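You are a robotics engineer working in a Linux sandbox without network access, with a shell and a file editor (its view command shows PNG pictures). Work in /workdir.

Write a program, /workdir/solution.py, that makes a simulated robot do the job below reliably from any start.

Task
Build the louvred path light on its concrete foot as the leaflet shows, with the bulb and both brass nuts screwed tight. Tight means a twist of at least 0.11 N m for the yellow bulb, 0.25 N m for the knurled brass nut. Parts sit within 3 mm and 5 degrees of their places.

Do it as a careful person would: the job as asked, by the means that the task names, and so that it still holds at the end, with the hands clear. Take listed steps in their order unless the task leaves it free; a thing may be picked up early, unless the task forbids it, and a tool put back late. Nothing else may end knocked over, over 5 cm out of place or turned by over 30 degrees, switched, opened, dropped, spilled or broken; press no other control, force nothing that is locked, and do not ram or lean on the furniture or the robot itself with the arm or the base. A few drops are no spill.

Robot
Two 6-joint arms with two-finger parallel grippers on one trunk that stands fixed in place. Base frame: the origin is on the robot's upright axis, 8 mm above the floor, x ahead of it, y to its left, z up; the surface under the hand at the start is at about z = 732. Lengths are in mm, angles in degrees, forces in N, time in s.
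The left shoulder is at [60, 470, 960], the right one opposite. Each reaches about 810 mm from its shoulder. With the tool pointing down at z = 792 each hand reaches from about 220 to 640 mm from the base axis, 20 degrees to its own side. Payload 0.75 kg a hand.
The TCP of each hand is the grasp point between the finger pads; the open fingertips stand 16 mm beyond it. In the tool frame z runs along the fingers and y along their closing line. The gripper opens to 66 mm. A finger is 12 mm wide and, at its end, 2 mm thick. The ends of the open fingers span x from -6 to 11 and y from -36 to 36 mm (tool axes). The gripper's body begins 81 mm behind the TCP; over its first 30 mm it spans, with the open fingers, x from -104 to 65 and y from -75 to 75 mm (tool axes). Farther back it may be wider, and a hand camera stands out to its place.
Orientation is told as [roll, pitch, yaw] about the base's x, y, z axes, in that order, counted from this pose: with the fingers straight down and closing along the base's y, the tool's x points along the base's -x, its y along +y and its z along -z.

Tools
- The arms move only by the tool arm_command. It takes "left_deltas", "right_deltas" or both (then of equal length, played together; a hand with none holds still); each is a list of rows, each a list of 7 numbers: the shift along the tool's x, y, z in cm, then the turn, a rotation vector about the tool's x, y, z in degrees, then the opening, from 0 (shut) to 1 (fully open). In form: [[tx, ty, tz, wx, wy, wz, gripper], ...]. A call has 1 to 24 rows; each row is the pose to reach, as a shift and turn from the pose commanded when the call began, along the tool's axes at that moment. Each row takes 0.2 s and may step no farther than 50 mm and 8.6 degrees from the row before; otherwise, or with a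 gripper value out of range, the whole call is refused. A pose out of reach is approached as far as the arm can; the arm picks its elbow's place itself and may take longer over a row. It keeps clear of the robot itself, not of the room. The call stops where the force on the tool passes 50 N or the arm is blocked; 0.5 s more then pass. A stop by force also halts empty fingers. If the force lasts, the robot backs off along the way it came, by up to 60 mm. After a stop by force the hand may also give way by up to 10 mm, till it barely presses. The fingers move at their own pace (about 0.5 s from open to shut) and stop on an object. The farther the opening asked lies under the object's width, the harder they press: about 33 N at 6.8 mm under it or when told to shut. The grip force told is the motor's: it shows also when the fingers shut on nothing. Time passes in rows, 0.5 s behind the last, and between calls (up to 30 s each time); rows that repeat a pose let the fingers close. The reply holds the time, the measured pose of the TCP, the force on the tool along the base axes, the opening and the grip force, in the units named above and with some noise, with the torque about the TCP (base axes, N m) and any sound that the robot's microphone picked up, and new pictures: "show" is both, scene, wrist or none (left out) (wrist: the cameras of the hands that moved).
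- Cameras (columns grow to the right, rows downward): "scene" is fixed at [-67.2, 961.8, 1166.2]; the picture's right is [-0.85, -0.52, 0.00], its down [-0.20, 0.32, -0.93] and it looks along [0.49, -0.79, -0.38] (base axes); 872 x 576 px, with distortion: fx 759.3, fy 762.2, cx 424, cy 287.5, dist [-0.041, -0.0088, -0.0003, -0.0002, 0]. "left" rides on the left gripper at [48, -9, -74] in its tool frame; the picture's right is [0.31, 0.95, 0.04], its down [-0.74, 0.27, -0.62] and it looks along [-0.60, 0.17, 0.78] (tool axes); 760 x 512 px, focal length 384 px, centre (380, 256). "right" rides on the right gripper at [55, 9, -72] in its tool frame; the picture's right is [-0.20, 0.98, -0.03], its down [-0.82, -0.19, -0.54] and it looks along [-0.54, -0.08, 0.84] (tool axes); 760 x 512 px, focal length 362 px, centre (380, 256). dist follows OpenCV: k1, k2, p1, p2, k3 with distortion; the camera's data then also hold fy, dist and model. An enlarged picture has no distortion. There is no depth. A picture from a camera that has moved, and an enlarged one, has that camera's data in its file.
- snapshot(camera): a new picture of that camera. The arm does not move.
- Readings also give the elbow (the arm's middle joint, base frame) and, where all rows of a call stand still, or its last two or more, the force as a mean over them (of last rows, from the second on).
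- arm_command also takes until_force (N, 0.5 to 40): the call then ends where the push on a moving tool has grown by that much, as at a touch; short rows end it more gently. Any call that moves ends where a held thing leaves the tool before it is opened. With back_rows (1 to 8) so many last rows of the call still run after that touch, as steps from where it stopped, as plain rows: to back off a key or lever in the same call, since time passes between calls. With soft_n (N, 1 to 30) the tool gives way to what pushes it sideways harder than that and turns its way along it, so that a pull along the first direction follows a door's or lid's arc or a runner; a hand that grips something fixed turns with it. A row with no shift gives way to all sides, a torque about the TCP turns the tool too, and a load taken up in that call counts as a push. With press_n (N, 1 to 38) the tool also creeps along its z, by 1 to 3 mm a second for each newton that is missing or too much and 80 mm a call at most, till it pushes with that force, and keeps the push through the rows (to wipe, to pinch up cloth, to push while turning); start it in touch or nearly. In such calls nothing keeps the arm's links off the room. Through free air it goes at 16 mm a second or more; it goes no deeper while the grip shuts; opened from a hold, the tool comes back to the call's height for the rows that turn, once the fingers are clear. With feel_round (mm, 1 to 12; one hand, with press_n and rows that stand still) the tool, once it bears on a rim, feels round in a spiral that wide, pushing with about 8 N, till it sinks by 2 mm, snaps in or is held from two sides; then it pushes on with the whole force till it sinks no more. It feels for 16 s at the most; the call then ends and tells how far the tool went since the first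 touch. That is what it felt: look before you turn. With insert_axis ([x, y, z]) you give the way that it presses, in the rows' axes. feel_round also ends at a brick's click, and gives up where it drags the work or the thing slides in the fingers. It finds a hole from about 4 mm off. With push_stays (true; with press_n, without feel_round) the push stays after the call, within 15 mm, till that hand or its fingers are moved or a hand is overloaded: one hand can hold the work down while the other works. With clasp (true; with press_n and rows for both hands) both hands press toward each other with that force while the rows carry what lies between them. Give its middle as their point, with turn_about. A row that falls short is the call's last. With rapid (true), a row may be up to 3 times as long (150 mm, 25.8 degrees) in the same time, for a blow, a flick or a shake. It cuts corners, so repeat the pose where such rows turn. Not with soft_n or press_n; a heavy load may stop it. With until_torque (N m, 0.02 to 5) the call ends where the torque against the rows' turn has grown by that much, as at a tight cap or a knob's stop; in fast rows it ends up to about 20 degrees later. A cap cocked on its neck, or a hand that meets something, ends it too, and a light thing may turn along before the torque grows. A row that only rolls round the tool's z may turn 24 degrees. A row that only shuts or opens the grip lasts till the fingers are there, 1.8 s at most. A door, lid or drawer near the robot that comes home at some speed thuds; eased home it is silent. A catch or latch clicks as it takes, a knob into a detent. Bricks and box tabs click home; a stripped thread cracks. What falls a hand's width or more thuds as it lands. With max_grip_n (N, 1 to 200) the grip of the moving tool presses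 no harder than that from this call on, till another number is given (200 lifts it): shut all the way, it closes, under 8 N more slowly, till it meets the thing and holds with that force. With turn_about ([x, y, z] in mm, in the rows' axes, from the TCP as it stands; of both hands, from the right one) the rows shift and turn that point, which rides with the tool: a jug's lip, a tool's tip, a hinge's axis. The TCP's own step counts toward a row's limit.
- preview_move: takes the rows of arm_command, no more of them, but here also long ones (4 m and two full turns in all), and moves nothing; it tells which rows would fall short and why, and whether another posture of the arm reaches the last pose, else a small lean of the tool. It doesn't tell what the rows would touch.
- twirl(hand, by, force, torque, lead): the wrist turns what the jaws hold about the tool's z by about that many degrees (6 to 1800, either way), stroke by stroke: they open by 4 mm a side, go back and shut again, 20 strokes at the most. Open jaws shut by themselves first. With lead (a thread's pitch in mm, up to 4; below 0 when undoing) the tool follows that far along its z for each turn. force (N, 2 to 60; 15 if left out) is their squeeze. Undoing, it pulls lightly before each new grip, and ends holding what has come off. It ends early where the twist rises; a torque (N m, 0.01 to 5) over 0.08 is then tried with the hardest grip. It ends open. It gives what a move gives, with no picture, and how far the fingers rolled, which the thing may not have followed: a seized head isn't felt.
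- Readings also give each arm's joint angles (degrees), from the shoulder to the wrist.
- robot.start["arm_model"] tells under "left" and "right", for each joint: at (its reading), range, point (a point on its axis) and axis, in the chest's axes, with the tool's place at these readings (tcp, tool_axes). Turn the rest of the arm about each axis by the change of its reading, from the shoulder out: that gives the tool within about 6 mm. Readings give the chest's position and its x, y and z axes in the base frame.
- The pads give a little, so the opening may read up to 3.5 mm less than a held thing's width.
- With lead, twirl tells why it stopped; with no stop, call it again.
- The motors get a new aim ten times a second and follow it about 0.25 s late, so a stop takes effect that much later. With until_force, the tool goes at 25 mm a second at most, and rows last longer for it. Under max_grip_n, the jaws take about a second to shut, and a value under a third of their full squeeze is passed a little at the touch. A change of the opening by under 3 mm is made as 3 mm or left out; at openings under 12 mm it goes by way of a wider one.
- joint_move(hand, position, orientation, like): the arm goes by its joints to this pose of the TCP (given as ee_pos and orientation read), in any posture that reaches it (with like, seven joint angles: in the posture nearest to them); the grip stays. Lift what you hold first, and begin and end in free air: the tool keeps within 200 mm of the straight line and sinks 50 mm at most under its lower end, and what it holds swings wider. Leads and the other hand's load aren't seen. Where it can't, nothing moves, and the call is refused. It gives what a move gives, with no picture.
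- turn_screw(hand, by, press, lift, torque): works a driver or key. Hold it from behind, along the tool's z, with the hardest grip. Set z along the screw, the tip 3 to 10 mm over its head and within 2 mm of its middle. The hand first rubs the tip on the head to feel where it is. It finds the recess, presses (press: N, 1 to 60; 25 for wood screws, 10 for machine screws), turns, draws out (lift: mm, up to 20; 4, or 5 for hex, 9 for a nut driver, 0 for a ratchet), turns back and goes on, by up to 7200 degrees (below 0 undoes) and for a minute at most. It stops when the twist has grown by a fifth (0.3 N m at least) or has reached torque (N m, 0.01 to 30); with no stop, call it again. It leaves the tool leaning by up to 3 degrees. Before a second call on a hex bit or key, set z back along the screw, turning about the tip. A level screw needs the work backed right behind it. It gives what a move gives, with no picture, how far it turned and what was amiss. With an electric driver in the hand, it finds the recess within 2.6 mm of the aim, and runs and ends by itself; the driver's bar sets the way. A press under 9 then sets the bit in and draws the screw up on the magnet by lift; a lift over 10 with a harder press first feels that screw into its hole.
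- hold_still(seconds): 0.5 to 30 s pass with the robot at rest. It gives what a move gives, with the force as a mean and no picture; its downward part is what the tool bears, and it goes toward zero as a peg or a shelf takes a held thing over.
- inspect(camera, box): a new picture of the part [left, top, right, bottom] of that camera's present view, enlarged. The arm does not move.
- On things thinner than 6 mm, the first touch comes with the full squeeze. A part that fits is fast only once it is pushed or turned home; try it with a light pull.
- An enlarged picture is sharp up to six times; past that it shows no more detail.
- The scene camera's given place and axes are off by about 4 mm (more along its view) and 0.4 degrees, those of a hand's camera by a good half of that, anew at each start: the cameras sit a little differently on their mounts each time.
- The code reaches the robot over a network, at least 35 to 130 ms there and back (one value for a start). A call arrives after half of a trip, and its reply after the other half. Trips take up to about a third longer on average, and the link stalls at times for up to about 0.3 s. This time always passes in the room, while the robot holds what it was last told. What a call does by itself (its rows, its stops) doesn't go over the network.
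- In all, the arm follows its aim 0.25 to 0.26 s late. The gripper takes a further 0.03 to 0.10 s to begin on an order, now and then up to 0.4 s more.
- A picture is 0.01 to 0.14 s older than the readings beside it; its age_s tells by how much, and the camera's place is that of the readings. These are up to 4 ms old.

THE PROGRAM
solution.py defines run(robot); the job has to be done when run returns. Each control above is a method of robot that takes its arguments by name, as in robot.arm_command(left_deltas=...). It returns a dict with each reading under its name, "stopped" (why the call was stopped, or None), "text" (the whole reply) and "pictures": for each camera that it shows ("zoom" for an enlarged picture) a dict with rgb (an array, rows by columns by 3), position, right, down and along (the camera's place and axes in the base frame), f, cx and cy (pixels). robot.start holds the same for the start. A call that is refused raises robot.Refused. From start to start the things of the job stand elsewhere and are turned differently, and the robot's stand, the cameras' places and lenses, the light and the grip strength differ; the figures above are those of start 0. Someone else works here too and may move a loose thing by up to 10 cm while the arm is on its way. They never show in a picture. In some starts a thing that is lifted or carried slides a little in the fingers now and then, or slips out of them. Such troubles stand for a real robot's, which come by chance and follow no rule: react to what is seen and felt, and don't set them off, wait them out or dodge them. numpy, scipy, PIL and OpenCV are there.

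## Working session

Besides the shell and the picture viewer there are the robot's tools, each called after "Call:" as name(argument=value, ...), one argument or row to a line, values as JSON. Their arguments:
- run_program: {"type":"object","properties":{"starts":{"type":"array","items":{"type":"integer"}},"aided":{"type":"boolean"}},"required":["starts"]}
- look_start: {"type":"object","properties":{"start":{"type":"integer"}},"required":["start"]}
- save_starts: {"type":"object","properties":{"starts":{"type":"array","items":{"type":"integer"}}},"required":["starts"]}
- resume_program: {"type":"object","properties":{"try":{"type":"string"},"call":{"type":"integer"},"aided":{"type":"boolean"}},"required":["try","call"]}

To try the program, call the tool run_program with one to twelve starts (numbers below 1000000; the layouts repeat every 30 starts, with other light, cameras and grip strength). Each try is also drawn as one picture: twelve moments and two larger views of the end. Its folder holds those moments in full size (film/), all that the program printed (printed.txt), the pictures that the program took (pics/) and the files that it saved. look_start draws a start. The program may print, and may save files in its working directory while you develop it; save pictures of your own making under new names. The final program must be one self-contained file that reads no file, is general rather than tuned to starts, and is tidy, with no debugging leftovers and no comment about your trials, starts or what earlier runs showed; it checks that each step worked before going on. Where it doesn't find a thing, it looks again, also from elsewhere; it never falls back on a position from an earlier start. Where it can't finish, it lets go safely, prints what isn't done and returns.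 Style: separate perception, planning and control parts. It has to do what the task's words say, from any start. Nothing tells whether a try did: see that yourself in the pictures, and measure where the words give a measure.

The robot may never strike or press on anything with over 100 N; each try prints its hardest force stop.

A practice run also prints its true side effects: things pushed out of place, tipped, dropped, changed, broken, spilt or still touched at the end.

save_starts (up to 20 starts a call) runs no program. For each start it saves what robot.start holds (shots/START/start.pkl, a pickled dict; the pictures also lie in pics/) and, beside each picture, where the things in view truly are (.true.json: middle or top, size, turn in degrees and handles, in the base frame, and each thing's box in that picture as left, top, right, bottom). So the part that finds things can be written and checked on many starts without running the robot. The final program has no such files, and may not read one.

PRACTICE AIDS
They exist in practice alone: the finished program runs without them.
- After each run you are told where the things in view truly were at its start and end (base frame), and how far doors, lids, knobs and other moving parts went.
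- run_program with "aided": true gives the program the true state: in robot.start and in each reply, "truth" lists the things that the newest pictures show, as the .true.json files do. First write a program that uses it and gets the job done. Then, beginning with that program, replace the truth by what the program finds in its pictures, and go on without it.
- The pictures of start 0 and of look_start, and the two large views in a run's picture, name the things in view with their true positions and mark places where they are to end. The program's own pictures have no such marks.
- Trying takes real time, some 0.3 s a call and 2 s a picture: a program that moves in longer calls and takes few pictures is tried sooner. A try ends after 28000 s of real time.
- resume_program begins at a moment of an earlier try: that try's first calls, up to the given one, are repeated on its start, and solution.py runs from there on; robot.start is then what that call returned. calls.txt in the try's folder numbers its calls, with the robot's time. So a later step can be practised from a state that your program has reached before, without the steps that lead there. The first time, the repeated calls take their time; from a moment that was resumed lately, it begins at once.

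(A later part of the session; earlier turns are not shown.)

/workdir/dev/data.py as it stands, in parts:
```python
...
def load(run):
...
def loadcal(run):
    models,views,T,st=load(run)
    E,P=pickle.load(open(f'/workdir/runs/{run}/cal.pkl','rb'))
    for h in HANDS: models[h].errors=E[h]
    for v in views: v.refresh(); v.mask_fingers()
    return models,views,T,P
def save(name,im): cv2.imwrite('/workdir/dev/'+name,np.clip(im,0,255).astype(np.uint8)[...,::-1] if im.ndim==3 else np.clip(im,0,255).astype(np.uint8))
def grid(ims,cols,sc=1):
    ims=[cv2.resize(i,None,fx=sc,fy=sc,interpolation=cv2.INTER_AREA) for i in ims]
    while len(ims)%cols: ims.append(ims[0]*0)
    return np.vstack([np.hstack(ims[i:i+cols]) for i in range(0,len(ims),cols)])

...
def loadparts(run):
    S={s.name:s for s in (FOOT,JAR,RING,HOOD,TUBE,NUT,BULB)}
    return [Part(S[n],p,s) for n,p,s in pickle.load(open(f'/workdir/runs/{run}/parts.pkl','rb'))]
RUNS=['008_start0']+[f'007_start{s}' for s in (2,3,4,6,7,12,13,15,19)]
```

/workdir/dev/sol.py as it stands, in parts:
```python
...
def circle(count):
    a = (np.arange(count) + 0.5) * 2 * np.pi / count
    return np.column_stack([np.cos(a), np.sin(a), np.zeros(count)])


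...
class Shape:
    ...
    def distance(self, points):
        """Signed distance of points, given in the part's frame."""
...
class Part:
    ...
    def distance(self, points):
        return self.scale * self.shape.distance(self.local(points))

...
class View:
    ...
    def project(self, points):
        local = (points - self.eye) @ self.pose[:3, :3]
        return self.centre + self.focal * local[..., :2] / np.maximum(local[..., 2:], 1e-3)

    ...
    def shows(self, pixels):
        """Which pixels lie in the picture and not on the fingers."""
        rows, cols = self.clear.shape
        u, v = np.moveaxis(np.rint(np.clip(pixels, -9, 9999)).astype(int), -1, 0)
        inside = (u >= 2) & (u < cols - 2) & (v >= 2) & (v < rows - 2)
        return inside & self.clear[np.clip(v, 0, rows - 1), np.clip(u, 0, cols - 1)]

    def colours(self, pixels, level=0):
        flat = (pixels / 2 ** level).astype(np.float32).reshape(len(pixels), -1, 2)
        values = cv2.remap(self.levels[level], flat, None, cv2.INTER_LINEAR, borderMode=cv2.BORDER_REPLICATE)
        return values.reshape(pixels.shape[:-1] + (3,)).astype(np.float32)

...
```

```bash
cd /workdir && cat src/b_calibration.py src/c_outline.py
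```

```text
# =====================================================================================
# Perception: pictures and self-calibration
# =====================================================================================


def told_camera(picture):
    axes = np.column_stack([picture["right"], picture["down"], picture["along"]]).astype(float)
    return make_pose(nearest_rotation(axes), picture["position"])


class View:
    """One picture of a hand's camera, with the arm's readings at that moment."""

    def __init__(self, picture, model, opening):
        self.rgb = np.ascontiguousarray(picture["rgb"], np.uint8)
        self.levels = [cv2.GaussianBlur(self.rgb, (0, 0), 0.5)]
        for _ in range(3):
            self.levels.append(cv2.pyrDown(self.levels[-1]))
        self.told_focal = float(picture["f"])
        self.centre = np.array([picture["cx"], picture["cy"]], float) - 0.5
        self.model, self.opening = model, opening
        self.readings = solve_joints(model.hand, told_camera(picture) @ inverse(model.bracket))
        self.refresh()
        self.mask_fingers()

    def refresh(self):
        self.pose = self.model.camera(self.readings)
        self.tool = self.pose @ inverse(self.model.mount())
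        self.eye = self.pose[:3, 3]
        self.focal = self.told_focal * (1 + self.model.errors[-1])

    def project(self, points):
        local = (points - self.eye) @ self.pose[:3, :3]
        return self.centre + self.focal * local[..., :2] / np.maximum(local[..., 2:], 1e-3)

    def slope(self, points):
        """How the points' pixels move, per mm along the base's axes."""
        return np.stack([self.project(points + 0.01 * d) - self.project(points) for d in np.eye(3)], -1) / 0.01

    def rays(self, pixels):
        flat = (pixels - self.centre) / self.focal
        return unit(flat @ self.pose[:3, :2].T + self.pose[:3, 2])

    def shows(self, pixels):
        """Which pixels lie in the picture and not on the fingers."""
        rows, cols = self.clear.shape
        u, v = np.moveaxis(np.rint(np.clip(pixels, -9, 9999)).astype(int), -1, 0)
        inside = (u >= 2) & (u < cols - 2) & (v >= 2) & (v < rows - 2)
        return inside & self.clear[np.clip(v, 0, rows - 1), np.clip(u, 0, cols - 1)]

    def colours(self, pixels, level=0):
        flat = (pixels / 2 ** level).astype(np.float32).reshape(len(pixels), -1, 2)
        values = cv2.remap(self.levels[level], flat, None, cv2.INTER_LINEAR, borderMode=cv2.BORDER_REPLICATE)
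        return values.reshape(pixels.shape[:-1] + (3,)).astype(np.float32)

    def mask_fingers(self):
        mask = np.ones(self.rgb.shape[:2], np.uint8)
        for side, piece in itertools.product((-1, 1), FINGER_PIECES):
            corners = apply(self.tool, (piece + [0, self.opening / 2, 0]) * [1, side, 1])
            outline = cv2.convexHull(np.clip(self.project(corners), -3e4, 3e4).astype(np.int32))
            cv2.fillConvexPoly(mask, outline, 0)
        self.clear = cv2.erode(mask, None, iterations=int(self.focal / 130)) > 0


def find_features(view):
    sift = cv2.SIFT_create(2500, contrastThreshold=0.012, edgeThreshold=10, enable_precise_upscale=True)
    mask = cv2.erode(view.clear.astype(np.uint8), np.ones((25, 25), np.uint8))
    points, marks = sift.detectAndCompute(cv2.cvtColor(view.rgb, cv2.COLOR_RGB2GRAY), mask)
    if marks is None or len(marks) < 2:
        return np.zeros((2, 2)), np.zeros((2, 128), np.float32)
    return np.array([p.pt for p in points]), np.sqrt(marks / np.maximum(marks.sum(1, keepdims=True), 1))


def match_features(view_a, features_a, view_b, features_b, slack):
    """Pairs of like features whose rays meet within the slack (radians)."""
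    base = view_b.eye - view_a.eye
    planes = unit(np.cross(view_a.rays(features_a[0]), base)).astype(np.float32)
    likeness = features_a[1] @ features_b[1].T
    likeness[np.abs(planes @ view_b.rays(features_b[0]).T.astype(np.float32)) > slack] = 0
    index = np.arange(len(likeness))
    best, back = likeness.argmax(1), likeness.argmax(0)
    first = likeness[index, best]
    likeness[index, best] = 0
    good = (back[best] == index) & (first > 0.9) & (1 - first < 0.6 * (1 - likeness.max(1)))
    return np.column_stack([index, best])[good]


def link_tracks(views, features, slack):
    """Rows of (view, point, u, v) for features that several views share."""
    groups = {}
    for i, j in itertools.combinations(range(len(views)), 2):
        for a, b in match_features(views[i], features[i], views[j], features[j], slack):
            keys = [(i, *np.round(features[i][0][a], 2)), (j, *np.round(features[j][0][b], 2))]
            one, other = (groups.setdefault(key, {key[0]: key}) for key in keys)
            if one is not other and not one.keys() & other.keys():
                one.update(other)
                groups.update((key, one) for key in other.values())
    tracks = {id(group): group for group in groups.values() if len(group) >= 2}
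    return np.array([(key[0], n, key[1], key[2]) for n, track in enumerate(tracks.values())
                     for key in track.values()])


def triangulate(views, tracks, slack):
    """Keeps the tracks whose rays meet well; returns them with their points."""
    cam, point = tracks[:, 0].astype(int), tracks[:, 1].astype(int)
    eyes = np.array([view.eye for view in views])[cam]
    rays = np.zeros_like(eyes)
    for i, view in enumerate(views):
        rays[cam == i] = view.rays(tracks[cam == i, 2:])
    across = np.eye(3) - rays[:, :, None] * rays[:, None]
    count = np.bincount(point)
    lhs, rhs = np.tile(1e-9 * np.eye(3), (len(count), 1, 1)), np.zeros((len(count), 3, 1))
    np.add.at(lhs, point, across)
    np.add.at(rhs, point, across @ eyes[:, :, None])
    points = np.linalg.solve(lhs, rhs)[..., 0]
    astray = np.bincount(point, np.radians(angle_between(points[point] - eyes, rays)) > slack)
    keep = (astray == 0) & (np.linalg.eigvalsh(lhs)[:, 0] > 0.012)
    keep &= (points[:, 2] > -100) & (points[:, 2] < 1030)
    tracks = tracks[keep[point]]
    tracks[:, 1] = (np.cumsum(keep) - 1)[tracks[:, 1].astype(int)]
    return tracks, points[keep]


@dataclass
class Bundle:
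    """Sightings of points: rows of (view, point, u, v), each with a 2 x 2 weight."""
    tracks: np.ndarray
    weights: np.ndarray
    points: np.ndarray
    level: bool = False  # the points share one height


def normal_equations(views, bundle, scale):
    """Least-squares system for the arms' errors and a common height, with the points eliminated."""
    size = len(ArmModel.SPREAD)
    cam, point = bundle.tracks[:, 0].astype(int), bundle.tracks[:, 1].astype(int)
    by_error, by_point = np.zeros((len(cam), 2, 2 * size + 2)), np.zeros((len(cam), 2, 3))
    for i, view in enumerate(views):
        rows, model = cam == i, view.model
        seen = bundle.points[point[rows]]
        pixels, slope = view.project(seen), view.slope(seen)
        moves = [apply(view.pose @ inverse(model.camera(view.readings, model.errors + 1e-3 * d)), seen) - seen
                 for d in np.eye(size)]
        block = slope @ np.stack(moves, -1) / 1e-3
        block[..., -1] = pixels - view.centre
        first = size * HANDS.index(model.hand)
        by_point[rows], by_error[rows, :, first:first + size] = slope, block
        by_error[rows, :, -1] = pixels - bundle.tracks[rows, 2:]
    if bundle.level:
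        by_error[..., -2], by_point[..., 2] = by_point[..., 2], 0
    a, b = bundle.weights @ by_error, bundle.weights @ by_point
    miss = norm(a[..., -1])
    trust = (1 / (1 + (miss / scale) ** 2))[:, None, None]
    a, b = a * trust, b * trust
    own = np.tile(1e-5 * np.eye(3), (len(bundle.points), 1, 1))
    mixed = np.zeros((len(bundle.points), 3, a.shape[-1]))
    np.add.at(own, point, b.transpose(0, 2, 1) @ b)
    np.add.at(mixed, point, b.transpose(0, 2, 1) @ a)
    follow = np.linalg.solve(own, mixed)
    return np.tensordot(a, a, ((0, 1), (0, 1))) - np.tensordot(mixed, follow, ((0, 1), (0, 1))), follow, miss


def adjust_bundles(models, views, bundles, scale):
    """One step of fitting the arms' errors and the points; returns the first bundle's misses."""
    systems = [normal_equations(views, bundle, scale) for bundle in bundles]
    total = sum(system[0] for system in systems)
    prior = np.r_[np.tile(ArmModel.SPREAD, 2), 50] ** -2.0
    surprise = np.concatenate([models[hand].errors - models[hand].expected for hand in HANDS] + [[0]])
    step = -np.linalg.solve(total[:-1, :-1] + np.diag(prior), total[:-1, -1] + prior * surprise)
    for bundle, (_, follow, _) in zip(bundles, systems):
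        bundle.points += UP * step[-1] * bundle.level - np.clip(follow @ np.r_[step, 1], -100, 100)
    for hand, change in zip(HANDS, np.split(step[:-1], 2)):
        models[hand].errors += change
    for view in views:
        view.refresh()
    return systems[0][2]


class Chart:
    """A level grid over the table; its rows run along the base's x."""

    CORNER = np.array([170.0, -440.0])
    EXTENT = np.array([624, 1152])

    def __init__(self, step):
        self.step = step
        self.shape = tuple(int(n) for n in self.EXTENT // step)

    def points(self, height):
        cells = np.moveaxis(np.indices(self.shape), 0, -1)
        return np.dstack([self.place(cells), np.broadcast_to(height, self.shape)])

    def place(self, cells):
        return self.CORNER + self.step * np.asarray(cells)

    def read(self, layer, points):
        cells = np.rint((np.asarray(points)[..., :2] - self.CORNER) / self.step).astype(int)
        return layer[np.clip(cells[..., 0], 0, self.shape[0] - 1), np.clip(cells[..., 1], 0, self.shape[1] - 1)]

    def warp(self, view, image, height):
        """An image of the view as it falls on the chart at that height; zero where it is not seen."""
        lens = np.array([[view.focal, 0, view.centre[0]], [0, view.focal, view.centre[1]], [0, 0, 1]])
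        sheet = np.column_stack([[0, self.step, 0], [self.step, 0, 0], np.r_[self.CORNER, height] - view.eye])
        homography = lens @ view.pose[:3, :3].T @ sheet
        flat = cv2.warpPerspective(image, homography, self.shape[::-1],
                                   flags=cv2.INTER_LINEAR | cv2.WARP_INVERSE_MAP)
        rows, cols = np.ogrid[:self.shape[0], :self.shape[1]]
        across = (sheet[0, 1] * rows + sheet[0, 2]) ** 2 + (sheet[1, 0] * cols + sheet[1, 2]) ** 2
        depth = homography[2, 0] * cols + homography[2, 1] * rows + homography[2, 2]
        flat[(depth < 1) | (across > (1.6 * sheet[2, 2]) ** 2)] = 0
        return flat


def blur(image, sigma):
    return cv2.GaussianBlur(image, (0, 0), sigma)


def grain_layers(views, chart, height):
    """Each view's fine light and dark pattern on the chart; zero where it is not seen."""
    layers = []
    for view in views:
        light = np.log(cv2.cvtColor(view.rgb, cv2.COLOR_RGB2GRAY).astype(np.float32) + 10) * view.clear
        flat = chart.warp(view, light, height)
        whole = cv2.erode((flat > 1).astype(np.uint8), None, iterations=int(8 / chart.step))
        layers.append((blur(flat, 1.2 / chart.step) - blur(flat, 3.0 / chart.step)) * whole)
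    return np.array(layers)


def rough_board_height(views):
    """The height at which the views agree best about the wood's grain."""
    def agreement(height):
        layers = np.clip(grain_layers(views, Chart(2), height), -0.02, 0.02)
        return (layers.sum(0) ** 2).sum() / (layers ** 2).sum()
    return max(np.arange(724.0, 786.0, 3.0), key=agreement)


def board_bundle(views, height, cell=24):
    """Sightings of patches of the board's surface, each weighted by what its pattern can tell."""
    chart = Chart(1)
    layers = grain_layers(views, chart, height)
    mean = layers.sum(0) / np.maximum((layers != 0).sum(0), 1)
    for _ in range(2):
        trust = np.array([(layer != 0) / (blur((layer - mean) ** 2, 4) + 2e-5) for layer in layers])
        mean = (layers * trust).sum(0) / np.maximum(trust.sum(0), 1)

    def patches(image):
        return image.reshape(-1, cell, chart.shape[1] // cell, cell).swapaxes(1, 2).reshape(-1, cell * cell)

    pattern = patches(mean)
    slopes = np.stack([patches(g) for g in np.gradient(mean)], 1).astype(float)
    structure = slopes @ slopes.transpose(0, 2, 1) + 1e-9 * np.eye(2)
    strength, directions = np.linalg.eigh(structure)
    points = chart.points(height)[::cell, ::cell].reshape(-1, 3) + np.r_[cell - 1, cell - 1, 0] / 2
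    tracks, weights = [], []
    for i, (view, layer) in enumerate(zip(views, layers)):
        seen = patches(layer)
        rows = np.flatnonzero(((seen != 0).mean(1) > 0.98) & ((unit(seen) * unit(pattern)).sum(1) > 0.8))
        rest = unit(seen[rows]) * norm(pattern[rows])[:, None] - pattern[rows]
        offset = -np.linalg.solve(structure[rows], slopes[rows] @ rest[..., None])[..., 0]
        spread = np.sqrt(60 * rest.var(1)[:, None] / strength[rows] + 0.15 ** 2)
        found = points[rows] + np.pad(offset, ((0, 0), (0, 1)))
        tracks.append(np.column_stack([np.full(len(rows), i), rows, view.project(found)]))
        weights.append(directions[rows].transpose(0, 2, 1) / spread[..., None]
                       @ np.linalg.inv(view.slope(found)[..., :2]))
    return Bundle(np.vstack(tracks), np.vstack(weights), points, level=True)


def locate_camera(model, views):
    """Finds how a camera sits on its bracket from where it sees the fingers' straight edges."""
    prior = np.array([2, 2, 4, 0.1, 0.1, 0.2]) ** -2.0
    for reach in (7, 7, 5, 3, 2, 1, 0.6):
        lhs, rhs = np.diag(prior), -prior * model.errors[10:16]
        for view, side, edge in itertools.product(views, (-1, 1), FINGER_EDGES):
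            ends = apply(view.tool, (edge + [0, view.opening / 2, 0]) * [1, side, 1])
            points = np.linspace(*ends, 20)
            across = unit(np.cross(ends[1] - ends[0], points - view.eye))
            offset, clarity, _ = find_edges(view, points, across, reach)
            slopes = -np.hstack([m @ view.pose[:3, :3] for m in (across, np.radians(np.cross(points - view.eye, across)))])
            inside = (np.abs(view.project(points) - view.centre) < view.centre - 10).all(1)
            weighted = slopes.T * clarity * inside / (reach ** 2 + 9 * offset ** 2)
            lhs, rhs = lhs + weighted @ slopes, rhs + weighted @ offset
        model.errors[10:16] += np.linalg.solve(lhs, rhs)
        for view in views:
            view.refresh()
    model.expected = model.errors.copy()
    for view in views:
        view.mask_fingers()


def calibrate(models, views):
    """Finds the arms' errors from the survey; returns the board's height and points of the room."""
    for model in models.values():
        locate_camera(model, [view for view in views if view.model is model])
    features = [find_features(view) for view in views]
    for slack, scales in ((0.2, np.geomspace(90, 4, 14)), (0.03, np.geomspace(12, 2, 6)), (0.006, (3, 2, 2))):
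        tracks, points = triangulate(views, link_tracks(views, features, slack), slack)
        room = Bundle(tracks, np.tile(1.5 * np.eye(2), (len(tracks), 1, 1)), points)
        for scale in scales:
            adjust_bundles(models, views, [room], scale)
    height = rough_board_height(views)
    for scale in (6, 4, 3, 2, 2, 2):
        board = board_bundle(views, height)
        for _ in range(2):
            miss = adjust_bundles(models, views, [room, board], scale)
        height = board.points[0, 2]
    return height, room.points[np.bincount(room.tracks[:, 1].astype(int), miss < 1.5) >= 3]
# =====================================================================================
# Perception: fitting a part's outline to the pictures
# =====================================================================================


def visible_contour(part, view, others=()):
    points, across, twins = part.shape.contour(part.local(view.eye))
    points, across = apply(part.pose, points * part.scale), across @ part.pose[:3, :3].T
    keep = np.flatnonzero(view.shows(view.project(points)))
    for body in (part, *others):
        keep = keep[~body.hides(points[keep], view.eye)]
    return points[keep], across[keep], twins[keep]


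def find_edges(view, points, across, reach):
    """For each point, the edge near it: how far across (mm), how clear (0 to 1), and the mm of a pixel."""
    pixels = view.project(points)
    along = unit(view.project(points + 0.1 * unit(np.cross(across, points - view.eye))) - pixels)
    normal = along[:, ::-1] * [1, -1]
    density = ((view.project(points + 0.1 * across) - pixels) * normal).sum(1) / 0.1
    step = max(reach * np.abs(density).mean() / 8, 0.4)
    level = int(np.clip(np.log2(step) + 0.5, 0, 3))
    offsets = np.arange(-11, 12)
    grid = (pixels[:, None, None] + step * offsets[:, None, None] * normal[:, None, None]
            + max(step, 1) * np.array([-1.5, 0, 1.5])[:, None] * along[:, None, None])
    colours = view.colours(grid, level).mean(2)
    gap = 1 if step > 0.7 else 2
    ahead, behind = np.roll(colours, -gap, 1), np.roll(colours, gap, 1)
    contrast = (norm(ahead - behind) / np.sqrt(colours.mean((1, 2)) + 5)[:, None])[:, 2:-2]
    left, middle, right = contrast[:, :-2], contrast[:, 1:-1], contrast[:, 2:]
    clarity = np.where((middle > left) & (middle >= right), middle ** 2 / (middle ** 2 + 1.5 ** 2), 0)
    clarity *= (middle / np.maximum(middle.max(1, keepdims=True), 1e-6)) ** 0.3
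    pick = np.arange(len(points)), (clarity * np.exp(-0.5 * (offsets[3:-3] / 6) ** 2)).argmax(1)
    fraction = 0.5 * (right - left)[pick] / np.maximum((2 * middle - left - right)[pick], 1e-6)
    return (pick[1] - 8 + np.clip(fraction, -1, 1)) * step / density, clarity[pick], 1 / np.abs(density)


def sightings(part, views, reach, others=()):
    """The part's contour in all views, with the edges found near it."""
    found = [(np.zeros((0, 3)), np.zeros((0, 3)), np.zeros(0, bool), *np.zeros((3, 0)))]
    for view in views:
        points, across, twins = visible_contour(part, view, others)
        if len(points):
            found.append((points, across, twins, *find_edges(view, points, across, reach)))
    return [np.concatenate(column) for column in zip(*found)]


def support(part, views, others=(), slack=0.5, twins_only=False):
    """The share of the part's contour that the pictures bear out."""
    _, _, twins, offset, clarity, pixel = sightings(part, views, 3 * slack, others)
    agreement = (clarity * np.exp(-0.5 * offset ** 2 / (slack ** 2 + (0.5 * pixel) ** 2)))[twins | (not twins_only)]
    return agreement.sum() / (len(agreement) + 10)


def fit_outline(part, views, reaches, others=(), spread=(20, 20, 20, 20, 20, 20, 1e-5), axes=np.eye(3)):
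    """The part, moved onto its edges. The spread tells how far it may shift, turn (in those axes) and grow."""
    moved, prior = np.zeros(7), np.asarray(spread, float) ** -2.0
    for reach in reaches:
        points, across, _, offset, clarity, pixel = sightings(part, views, reach, others)
        arms = points - part.centre
        slopes = np.column_stack([across @ axes, np.radians(np.cross(arms, across)) @ axes, (arms * across).sum(1)])
        step = np.zeros(7)
        for slack in np.array([1, 0.6, 0.4, 0.25]) * reach:
            miss = (offset - slopes @ step) / np.hypot(slack, 0.7 * pixel)
            weighted = slopes.T * clarity / (1 + miss ** 2) ** 2 / (slack ** 2 + 0.3 + 4 * pixel ** 2)
            step = np.linalg.solve(weighted @ slopes + np.diag(prior), weighted @ offset - prior * moved)
        moved += step
        frame = make_pose(axes, part.centre)
        sink = shift(-UP * step[6] * part.scale * part.shape.height / 2)
        part = Part(part.shape, frame @ twist(step[:6]) @ inverse(frame) @ part.pose @ sink, part.scale * (1 + step[6]))
    return part


def find_spin(part, views):
    """The part, turned about its axis to where its rods or holes are seen."""
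    turned = [part.at(part.pose @ turn("z", angle)) for angle in np.arange(-90, 90, 3)]
    return max(turned, key=lambda trial: support(trial, views, slack=1.0, twins_only=True))
```

```bash
cd /workdir && cat src/d_finding.py src/g_control.py dev/exp.py dev/data.py dev/build.sh solution.py
```

```text
# =====================================================================================
# Perception: finding the parts and the bench
# =====================================================================================

CONVINCING = {"foot": 0.42, "hood": 0.42, "ring": 0.45, "bulb": 0.4, "jar": 0.36, "tube": 0.38, "nut": 0.38}


def log_colours(view):
    """Red, green and blue on a log scale, with the grey of the fingers as white balance."""
    logs = np.log(view.levels[0].astype(np.float32) + 8)
    grey = np.median(np.vstack([logs[~view.clear][::50], np.zeros(3, np.float32)]), 0)
    return cv2.split(logs - (grey - grey.mean()))


def darkness(red, green, blue):
    return -(red + green + blue) / 3


def paleness(red, green, blue):
    return -2 * np.minimum(np.hypot(red - green, green - blue), 0.3)


def yellowness(red, green, blue):
    return np.maximum(np.minimum(red, green) - blue, 0.35) / 2


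def woodiness(red, green, blue):
    return np.clip((red - green) / 0.15, -1, 1) * (green - blue > 0.08)


def edginess(red, green, blue):
    lines = blur(np.abs(blur(green, 0.7) - blur(green, 2.0)), 0.8)
    return lines / (lines + 0.04)


def cue_volume(views, cue, chart, heights, known=()):
    """The views' mean cue over the chart at each height, leaving out what the known parts cover."""
    total = np.zeros((len(heights), *chart.shape, 2), np.float32)
    for view in views:
        seen = view.clear.astype(np.uint8)
        for part in known:
            if (apply(inverse(view.pose), part.centre)[2]) > part.size:
                cv2.fillConvexPoly(seen, cv2.convexHull(view.project(part.skin).astype(np.int32)), 0)
        seen = cv2.erode(seen, None, iterations=2)
        image = np.dstack([cue(*log_colours(view)) * seen, seen]).astype(np.float32)
        for layer, height in zip(total, heights):
            layer += chart.warp(view, image, height)
    return total[..., 0] / (total[..., 1] + 0.5)


def peaks(layer, spacing, count):
    """Cells of the highest local maxima."""
    cells = np.argwhere((layer == ndimage.maximum_filter(layer, spacing)) & (layer > 0))
    return cells[np.argsort(-layer[tuple(cells.T)])[:count]]


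BOARD_SIZE = np.array([290.0, 655.0, 11.3])


def find_board(views, height, scale):
    """The pose of the board's top, with its long side along y."""
    chart = Chart(1)
    wood = cue_volume(views, woodiness, chart, [height])[0]

    def best_at(angle):
        frame = shift(np.r_[chart.CORNER + chart.EXTENT / 2, height]) @ turn("z", angle) @ shift([-400, -600, 0])
        onto = (shift(np.r_[-chart.CORNER, 0]) @ frame)[np.ix_([1, 0], [1, 0, 3])]
        squared = cv2.warpAffine(wood, onto, (1200, 800), flags=cv2.WARP_INVERSE_MAP)
        cover = cv2.blur(squared, tuple(int(n * scale / 2) * 2 + 1 for n in BOARD_SIZE[1::-1]))
        return cover.max(), angle, frame @ shift([*np.unravel_index(cover.argmax(), cover.shape), 0])

    rough = max(map(best_at, np.arange(-60, 61, 3)))[1]
    return max(map(best_at, rough + np.arange(-3, 3, 0.2)))[2]


def find_leaflet(points, table):
    """The slanted leaflet among the room's points: a pose at its lower edge (z is its normal), and its width."""
    points = points[(points[:, 2] > table + 15) & (points[:, 0] > 520) & (points[:, 0] < 1100) & (points[:, 1] < 560)]
    a, b, c = points[np.random.default_rng(0).integers(len(points), size=(3, 600))]
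    normals = unit(np.cross(b - a, c - a))
    close = (np.abs(((points - a[:, None]) * normals[:, None]).sum(2)) < 3) & (norm(normals[:, :2]) > 0.5)[:, None]
    sheet = points[close[close.sum(1).argmax()]]
    normal = np.linalg.svd(sheet - sheet.mean(0))[2][2]
    normal *= np.sign(normal[2])
    pose = pose_along(normal, sheet.mean(0), UP)
    low, high = np.percentile(apply(inverse(pose), sheet)[:, 1], [1, 99])
    width = max(high - low + 30, 830 - (high - low))
    return pose @ shift([(table - pose[2, 3]) / pose[2, 0], (low + high) / 2, 0]), width
# =====================================================================================
# Control
# =====================================================================================


class Trouble(Exception):
    """A step did not go as planned."""


FRICTION = np.array([0.12, 1.05, 0.38, 0.08, 0.12, 0.05])  # how far each joint trails its command
SOFTNESS = np.array([0.0, 0.185, 0.085, 0.15, 0.25, 0.0])  # its sag per N m


class Arm:
    """Drives one arm along true joint paths, making up for its friction and sag."""

    def __init__(self, robot, hand):
        self.robot, self.hand = robot, hand
        self.take(robot.start)
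        self.model = ArmModel(hand, inverse(forward(hand, self.readings)) @ told_camera(robot.start["pictures"][hand]))
        self.command = forward(hand, self.readings)
        self.aim = self.readings
        self.lead = np.zeros(6)
        self.trim = np.zeros(6)
        self.opening = FULL_OPENING
        self.lens = robot.start["pictures"][hand]

    def take(self, reply):
        self.reply = reply
        self.readings = read_joints(reply, self.hand)
        self.width = float(reply[self.hand + "_width"])

    @property
    def joints(self):
        return self.model.true_joints(self.readings)

    @property
    def tool(self):
        return self.model.tool(self.joints)

    def jump(self, readings):
        """Goes to these joint readings by the robot's own move, after which the command is known."""
        pose = forward(self.hand, readings)
        angles = Rotation.from_matrix((pose @ FINGERS_DOWN)[:3, :3]).as_euler("xyz", degrees=True)
        self.take(self.robot.joint_move(hand=self.hand, position=pose[:3, 3].tolist(), orientation=angles.tolist()))
        self.command, self.aim, self.lead, self.trim = pose, self.readings, np.zeros(6), np.zeros(6)

    def rows(self, path):
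        """Rows of arm_command for a list of true joint angles."""
        rows, start = [], inverse(self.command)
        for joints in path:
            aim = self.model.readings_for(joints)
            self.lead = np.clip(self.lead + (aim - self.aim) / 0.1, -1, 1)
            self.aim = aim
            self.command = forward(self.hand, aim + FRICTION * self.lead + self.trim
                                   - SOFTNESS * gravity_torques(self.hand, aim))
            step = start @ self.command
            rows.append([*(step[:3, 3] / 10).tolist(), *rotation_vector(step).tolist(), self.opening / FULL_OPENING])
        return rows

    def follow(self, path, **options):
        for first in range(0, len(path), 24):
            rows = self.rows(path[first:first + 24])
            self.take(self.robot.arm_command(**{self.hand + "_deltas": rows}, **options))
            if self.reply["stopped"]:
                raise Trouble(self.reply["stopped"])

    def correct(self, joints):
        """One more try at the joints, with what the last one missed."""
        miss = self.aim - self.readings
        pulling = miss * self.lead > 0.9 * np.abs(miss)
        self.trim = np.clip(self.trim + np.where(pulling, 0.7, 0.3) * miss, -0.8, 0.8)
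        self.lead = np.clip(self.lead + miss / 0.15, -1, 1)
        self.follow([joints])

    def picture(self, target=None, radius=None):
        """The camera's view, enlarged about a ball of that radius if one is given."""
        if target is None:
            picture = self.robot.snapshot(camera=self.hand)["pictures"][self.hand]
        else:
            local = apply(inverse(self.model.camera(self.readings)), target)
            full = np.array([self.lens["cx"], self.lens["cy"]], float)
            share = np.clip(self.lens["f"] * radius * norm(local) / local[2] ** 2 / full[1], 0.2, 1)
            middle = np.clip(full + self.lens["f"] * local[:2] / local[2], share * full, (2 - share) * full)
            box = np.rint([*(middle - share * full), *(middle + share * full)]).astype(int)
            picture = self.robot.inspect(camera=self.hand, box=box.tolist())["pictures"]["zoom"]
        return View(picture, self.model, self.width)


def joint_path(hand, start, goal, stride=50.0, swing=16.0, least=1):
    """Steps from one set of joint angles to another, none longer than the stride or wider than the swing."""
    for count in itertools.count(least):
        path = np.linspace(start, goal, count + 1)
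        poses = forward(hand, path)
        steps = inverse(poses[:-1]) @ poses[1:]
        if norm(steps[:, :3, 3]).max() <= stride and norm(rotation_vector(steps)).max() <= swing:
            return list(path[1:])
import sys; sys.path.insert(0,'/workdir/dev')
import sol, pickle, time
from sol import *
np.set_printoptions(precision=2,suppress=True,linewidth=170)
if not hasattr(sol,'FINGER_PIECES'): sol.FINGER_PIECES=[]
def lean(h,p,tilt,roll=0,side=0):
    return shift(p)@turn('z',heading(np.array(p)-SHOULDER[h])+side)@turn('y',-tilt)@turn('z',roll)@FINGERS_DOWN
def arms(robot,run):
    A={h:Arm(robot,h) for h in HANDS}
    E,P=pickle.load(open(f'/workdir/runs/{run}/cal.pkl','rb'))
    for h in A: A[h].model.errors=E[h]; A[h].jump(A[h].readings)
    return A
def go(a,q):
    a.follow(joint_path(a.hand,a.model.true_joints(a.aim),q)+[q],rapid=True)
def note(L,a,tag,pic): L.append(dict(h=a.hand,tag=tag,r={k:v for k,v in a.reply.items() if k not in('pictures','text')},pic=pic))
import pickle, json, glob, time, os, sys
import sol
from sol import *
np.set_printoptions(precision=2,suppress=True,linewidth=170)
def load(run):
    st,log=pickle.load(open(f'/workdir/runs/{run}/log.pkl','rb'))
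    models={}
    for h in HANDS:
        B=np.mean([inverse(forward(h,read_joints(e['r'],h)))@told_camera(e['pic']) for e in log if e['h']==h],0); B[:3,:3]=nearest_rotation(B[:3,:3])
        models[h]=ArmModel(h,B)
    views=[View(e['pic'],models[e['h']],e['r'][e['h']+'_width']) for e in log]
    T={}
    for r in [st]+[e['r'] for e in log]:
        for t in r.get('truth',[]):
            if 'size' in t: T[(t['name'],tuple(t['centre']))]=t
    return models,views,list(T.values()),st
def loadcal(run):
    models,views,T,st=load(run)
    E,P=pickle.load(open(f'/workdir/runs/{run}/cal.pkl','rb'))
    for h in HANDS: models[h].errors=E[h]
    for v in views: v.refresh(); v.mask_fingers()
    return models,views,T,P
def save(name,im): cv2.imwrite('/workdir/dev/'+name,np.clip(im,0,255).astype(np.uint8)[...,::-1] if im.ndim==3 else np.clip(im,0,255).astype(np.uint8))
def grid(ims,cols,sc=1):
    ims=[cv2.resize(i,None,fx=sc,fy=sc,interpolation=cv2.INTER_AREA) for i in ims]
    while len(ims)%cols: ims.append(ims[0]*0)
    return np.vstack([np.hstack(ims[i:i+cols]) for i in range(0,len(ims),cols)])

def draw(v,parts,others=(),crop=None,size=380,gamma=0.75,dots=True):
    """crop round the first part, contour in red"""
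    p=crop or parts[0]; c=v.project(p.centre); l=apply(inverse(v.pose),p.centre); r=1.1*v.focal*p.size*norm(l)/l[2]**2; k=size/2/r
    A=np.array([[k,0,size/2-k*c[0]],[0,k,size/2-k*c[1]]]); im=cv2.warpAffine((255*(v.rgb/255.)**gamma).astype(np.uint8),A,(size,size),flags=cv2.INTER_CUBIC)
    for q in parts if dots else ():
        for u in v.project(visible_contour(q,v,[o for o in others if o is not q])[0])*k+A[:,2]:
            u=u.round().astype(int)
            if 0<=u[0]<size and 0<=u[1]<size: im[u[1],u[0]]=(255,0,0); im[u[1],u[0]-1]=(255,0,0)
    return im
def orbit():
    V=pickle.load(open('/workdir/runs/009_start0/views.pkl','rb')); out=[]
    for v,f in zip(V,sorted(glob.glob('/workdir/runs/009_start0/pics/*zoom.json'))):
        j=json.load(open(f)); j['rgb']=v[3].rgb; out.append((v[0],View(j,v[3].model,66)))
    return out
def loadparts(run):
    S={s.name:s for s in (FOOT,JAR,RING,HOOD,TUBE,NUT,BULB)}
    return [Part(S[n],p,s) for n,p,s in pickle.load(open(f'/workdir/runs/{run}/parts.pkl','rb'))]
RUNS=['008_start0']+[f'007_start{s}' for s in (2,3,4,6,7,12,13,15,19)]
#!/bin/bash
# joins the parts into one file
cd /workdir; out=${1:-dev/sol.py}; python3 - "$out" <<'PY'
import glob,sys
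open(sys.argv[1],'w').write('\n\n\n'.join(open(f).read().strip('\n') for f in sorted(glob.glob('src/*.py')))+'\n')
PY
import sys; sys.path.insert(0,'/workdir/dev')
from exp import *
G=np.array([[2,36,16],[2,-36,16],[30,78,-80],[30,-78,-80],[-30,78,-80],[-30,-78,-80],[66,0,-70],[-110,22,-105],[-110,-22,-105],[30,58,-45],[30,-58,-45],[-26,58,-45],[-26,-58,-45],[0,0,-200]],float)
rng=np.random.default_rng(0)
def lookq(a,target,az,el,dist):
    d=np.array([np.cos(np.radians(az))*np.cos(np.radians(el)),np.sin(np.radians(az))*np.cos(np.radians(el)),np.sin(np.radians(el))])
    for dd in np.arange(dist,400,15):
        N=3000
        P=turn('z',rng.uniform(-180,180,N))@turn('y',rng.uniform(0,60,N))@turn('z',rng.uniform(-180,180,N))@FINGERS_DOWN
        C=P@a.model.mount(); P[:,:3,3]=target+d*dd-C[:,:3,3]
        l=-d@C[:,:3,:3]; uv=l[:,:2]/l[:,2:]
        q=solve_joints(a.hand,P); W=np.einsum('nij,mj->nmi',P[:,:3,:3],G)+P[:,None,:3,3]
        floor=np.where(norm(W[...,:2]-[466,209])<130,900,np.where(norm(W[...,:2]-[572,343])<100,850,805))
        ok=(l[:,2]>0)&(abs(uv[:,0])<.35)&(uv[:,1]<-.42)&(uv[:,1]>-.5)&(abs(q[:,3])<75)&(q[:,4]>20)&(q[:,4]<120)&(abs(q[:,5])<160)&(q[:,2]>35)&(q[:,2]<150)&(q[:,1]>-30)&(W[...,2]>floor).all(1)&(W[...,0]<610+(W[...,2]-740)*.5).all(1)&(W[...,0]>200).all(1)
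        if dist<150: pass
        if ok.any():
            q=q[ok]; return q[np.argmin(norm(q-a.joints))]
def run(robot):
    A=arms(robot,'008_start0'); L=A['left']; R=A['right']; out=[]
    go(R,np.array([0,-10,100,0,80,0.]))
    jobs=[(L,'foot',[466,209,812],85,230),(L,'jar',[572,343,787],58,170),(L,'bulb',[522,313,761],34,120),(L,'ring',[298,431,752],72,200),(L,'tube',[360,54,758],22,110),(L,'peg',[420,40,750],70,170),(R,'nut',[433,-56,751],20,110),(R,'hood',[566,0,766],75,200)]
    last=L
    for a,name,c,r,dist in jobs:
        if a is not last: go(L,np.array([0,-10,100,0,80,0.])); last=a
        for az,el in ((0,85),(0,55),(60,50),(100,30),(150,55),(200,35),(260,25),(270,55)):
            q=lookq(a,np.array(c,float),az,el,dist)
            if q is None: print(name,az,el,'none'); continue
            def up(q):
                P=forward(a.hand,q); u=solve_joints(a.hand,raised(P,max(0,950-P[2,3])))
                return u if np.isfinite(u).all() else q-[0,8,0,0,0,0]
            p=[a.model.true_joints(a.aim)]; 
            for g in (up(p[0]),up(q),q): p+=joint_path(a.hand,p[-1],g)
            a.follow(p[1:]+[q],rapid=True)
            v=a.picture(np.array(c,float),r); out.append((name,az,el,v))
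        go(a,up(a.joints))
    pickle.dump(out,open('views.pkl','wb'))
```

View /workdir/start0/pics/000_scene.png

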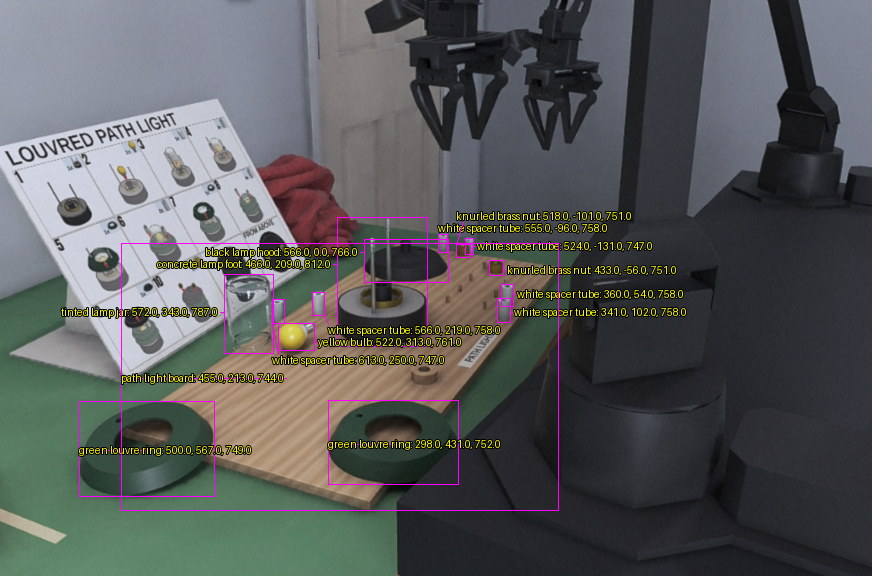

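View /workdir/start0/pics/000_left.png

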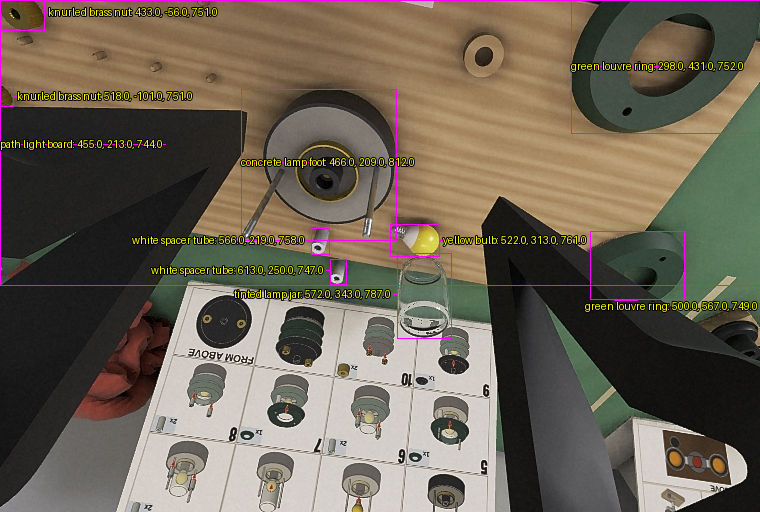

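```bash
cd /workdir && cat dev/t.py dev/t2.py dev/evalcal.py; ls shots/0 shots/0/pics; python3 -c "
import json
for t in json.load(open('shots/0/pics/000_scene.true.json')): print(t)
" | cut -c1-260
```

```text
from data import *
ims=[]
for run in RUNS:
    models,views,T,(z,P)=loadcal(run); parts=loadparts(run); sc=np.mean([p.scale for p in parts if p.shape.has_twins]); t=time.time()
    B=find_board(views,z,sc); L,w=find_leaflet(P,z-11.3*sc)
    print(run,round(time.time()-t,1),B[:3,3],heading(B[:,0]).round(1),[(t['centre'],t['yaw'],t['size']) for t in T if 'light' in t['name'] and 'board' in t['name'] or 'leaflet' in t['name'] and t['centre'][1]<600],L[:3,3],L[:3,2],w.round())
    g=apply(B,np.dstack([*np.meshgrid(np.arange(-150,20,.8),np.arange(-335,140,.8),indexing='ij'),np.zeros((213,594))+(0 if len(ims)%2 else 9)])*sc)
    A=np.array([np.where(v.shows(v.project(g))[...,None],v.colours(v.project(g)),np.nan) for v in views]); im=np.nan_to_num(np.nanmean(A,0)); im=np.clip((im-blur(im,20))*3+128,0,255).astype(np.uint8)
    for y in range(-300,140,50): cv2.putText(im,'|%d'%y,(int((y+335)/.8)-1,10),0,.35,(255,0,0))
    for x in range(-100,20,50): cv2.putText(im,'_%d'%x,(0,int((x+150)/.8)),0,.35,(255,0,0))
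    ims.append(im)
save('m.png',np.vstack([grid(ims[:6],3),grid([np.median(ims[k::2],0).astype(np.uint8) for k in (0,1)],2,1.5)]))
from data import *
for run in sys.argv[1:]:
    models,views,T,(z,P)=loadcal(run); parts=loadparts(run); sc=np.mean([p.scale for p in parts if p.shape.has_twins]); known=[]; o=run
    for sh,n in ((HOOD,1),(RING,2),(FOOT,1),(BULB,1),(JAR,1),(NUT,2),(TUBE,6)):
        def vacant(points):
            clear=np.ones(points.shape[:-1],bool)
            for other in known:
                near = norm(points - other.centre) < other.size + 5
                clear[near] &= other.distance(points[near]) > 3
            return clear
        G=guesses(sh,views,(z,z-11.5*sc),sc,vacant,20); o+=f' | {sh.name}'
        for p in parts:
            if p.shape is sh:
                h={'bulb':GLOBE_HEIGHT,'foot':5}.get(sh.name,sh.height/2)
                D=np.array([g[0].point(h)-p.point(h) for g in G]); i=norm(D).argmin(); o+=f' #{i}:{norm(D[i,:2]):.0f}/{D[i,2]:.0f}'; known.append(p)
    print(o)
from data import *
SH={'concrete lamp foot':FOOT,'tinted lamp jar':JAR,'green louvre ring':RING,'black lamp hood':HOOD,'white spacer tube':TUBE,'knurled brass nut':NUT,'yellow bulb':BULB}
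for run in sys.argv[1:]:
    models,views,T,st=load(run); z,P=calibrate(models,views)
    pickle.dump(({h:models[h].errors for h in HANDS},(z,P)),open(f'../runs/{run}/cal.pkl','wb'))
    T=[t for t in T if t['name'] in SH]; sc=[t for t in T if 'foot' in t['name']][0]['size'][2]/137
    off=np.zeros(3); out=[]; D=[]; S=[]
    for t in sorted(T,key=lambda t:-t['size'][0]):
        sh=SH[t['name']]; c=np.array(t['centre'])+off
        vs=sorted([v for v in views if v.shows(v.project(c))],key=lambda v:norm(v.eye-c))[:8]
        axes=[UP] if t['tilt']<9 else unit(circle(12)*np.sin(np.radians(t['tilt']))+UP*np.cos(np.radians(t['tilt'])))
        p=max([fit_outline(Part(sh,pose_along(d,c-sh.height/2*sc*d),sc),vs,(10,6,4,2) if sh is HOOD else (4,3,2)) for d in axes],key=lambda p:support(p,vs))
        if sh.has_twins: p=find_spin(p,vs[:4])
        p=fit_outline(p,vs,(2,1.5,1.5),spread=[20]*6+[.03 if sh.radius>50 else 1e-5])
        if sh is HOOD: off=p.centre-t['centre']
        if sh is FOOT: fs=p.scale/sc
        D.append(p.centre-t['centre']); S.append(support(p,vs))
        out.append((sh.name,p.pose,p.scale))
    print(run,'off',np.mean(D,0),'sd',np.std(D,0),'support %.3f min %.2f scale %.3f'%(np.mean(S),min(S),fs),len(P))
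    for h in HANDS: print('  ',models[h].errors)
    pickle.dump(out,open(f'../runs/{run}/parts.pkl','wb'))
shots/0:
pics
start.pkl

shots/0/pics:
000_left.json
000_left.png
000_left.true.json
000_right.json
000_right.png
000_right.true.json
000_scene.json
000_scene.png
000_scene.true.json
time_s
things
```

```bash
cd /workdir && dev/build.sh && cat > dev/t.py <<'E'
from data import *
ims=[]
for run in RUNS[:6]:
    models,views,T,(z,P)=loadcal(run); parts=loadparts(run)
    g=np.dstack([*np.meshgrid(np.arange(0,1000,2.5),np.arange(-700,900,2.5),indexing='ij'),np.zeros((400,640))+z-11])
    A=np.array([np.where(v.shows(v.project(g))[...,None],v.colours(v.project(g)),np.nan) for v in views]); im=np.nan_to_num(np.nanmedian(A,0)).astype(np.uint8).copy()
    for p in P:
        if p[2]>z+6 and min(q.distance(p[None])[0] for q in parts)>10:
            h=p[2]-z; cv2.circle(im,(int((p[1]+700)/2.5),int(p[0]/2.5)),1,(0,255,255) if h<40 else (255,255,0) if h<100 else (255,0,0),-1)
    for y in range(-600,900,200): cv2.putText(im,'|%d'%y,(int((y+700)/2.5)-1,395),0,.35,(255,0,255))
    for x in range(100,1000,100): cv2.putText(im,'_%d'%x,(0,int(x/2.5)),0,.35,(255,0,255))
    ims.append(im)
save('m.png',grid(ims,2))
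E
cd dev && python3 t.py 2>/dev/null
```

```text
(no output)
```

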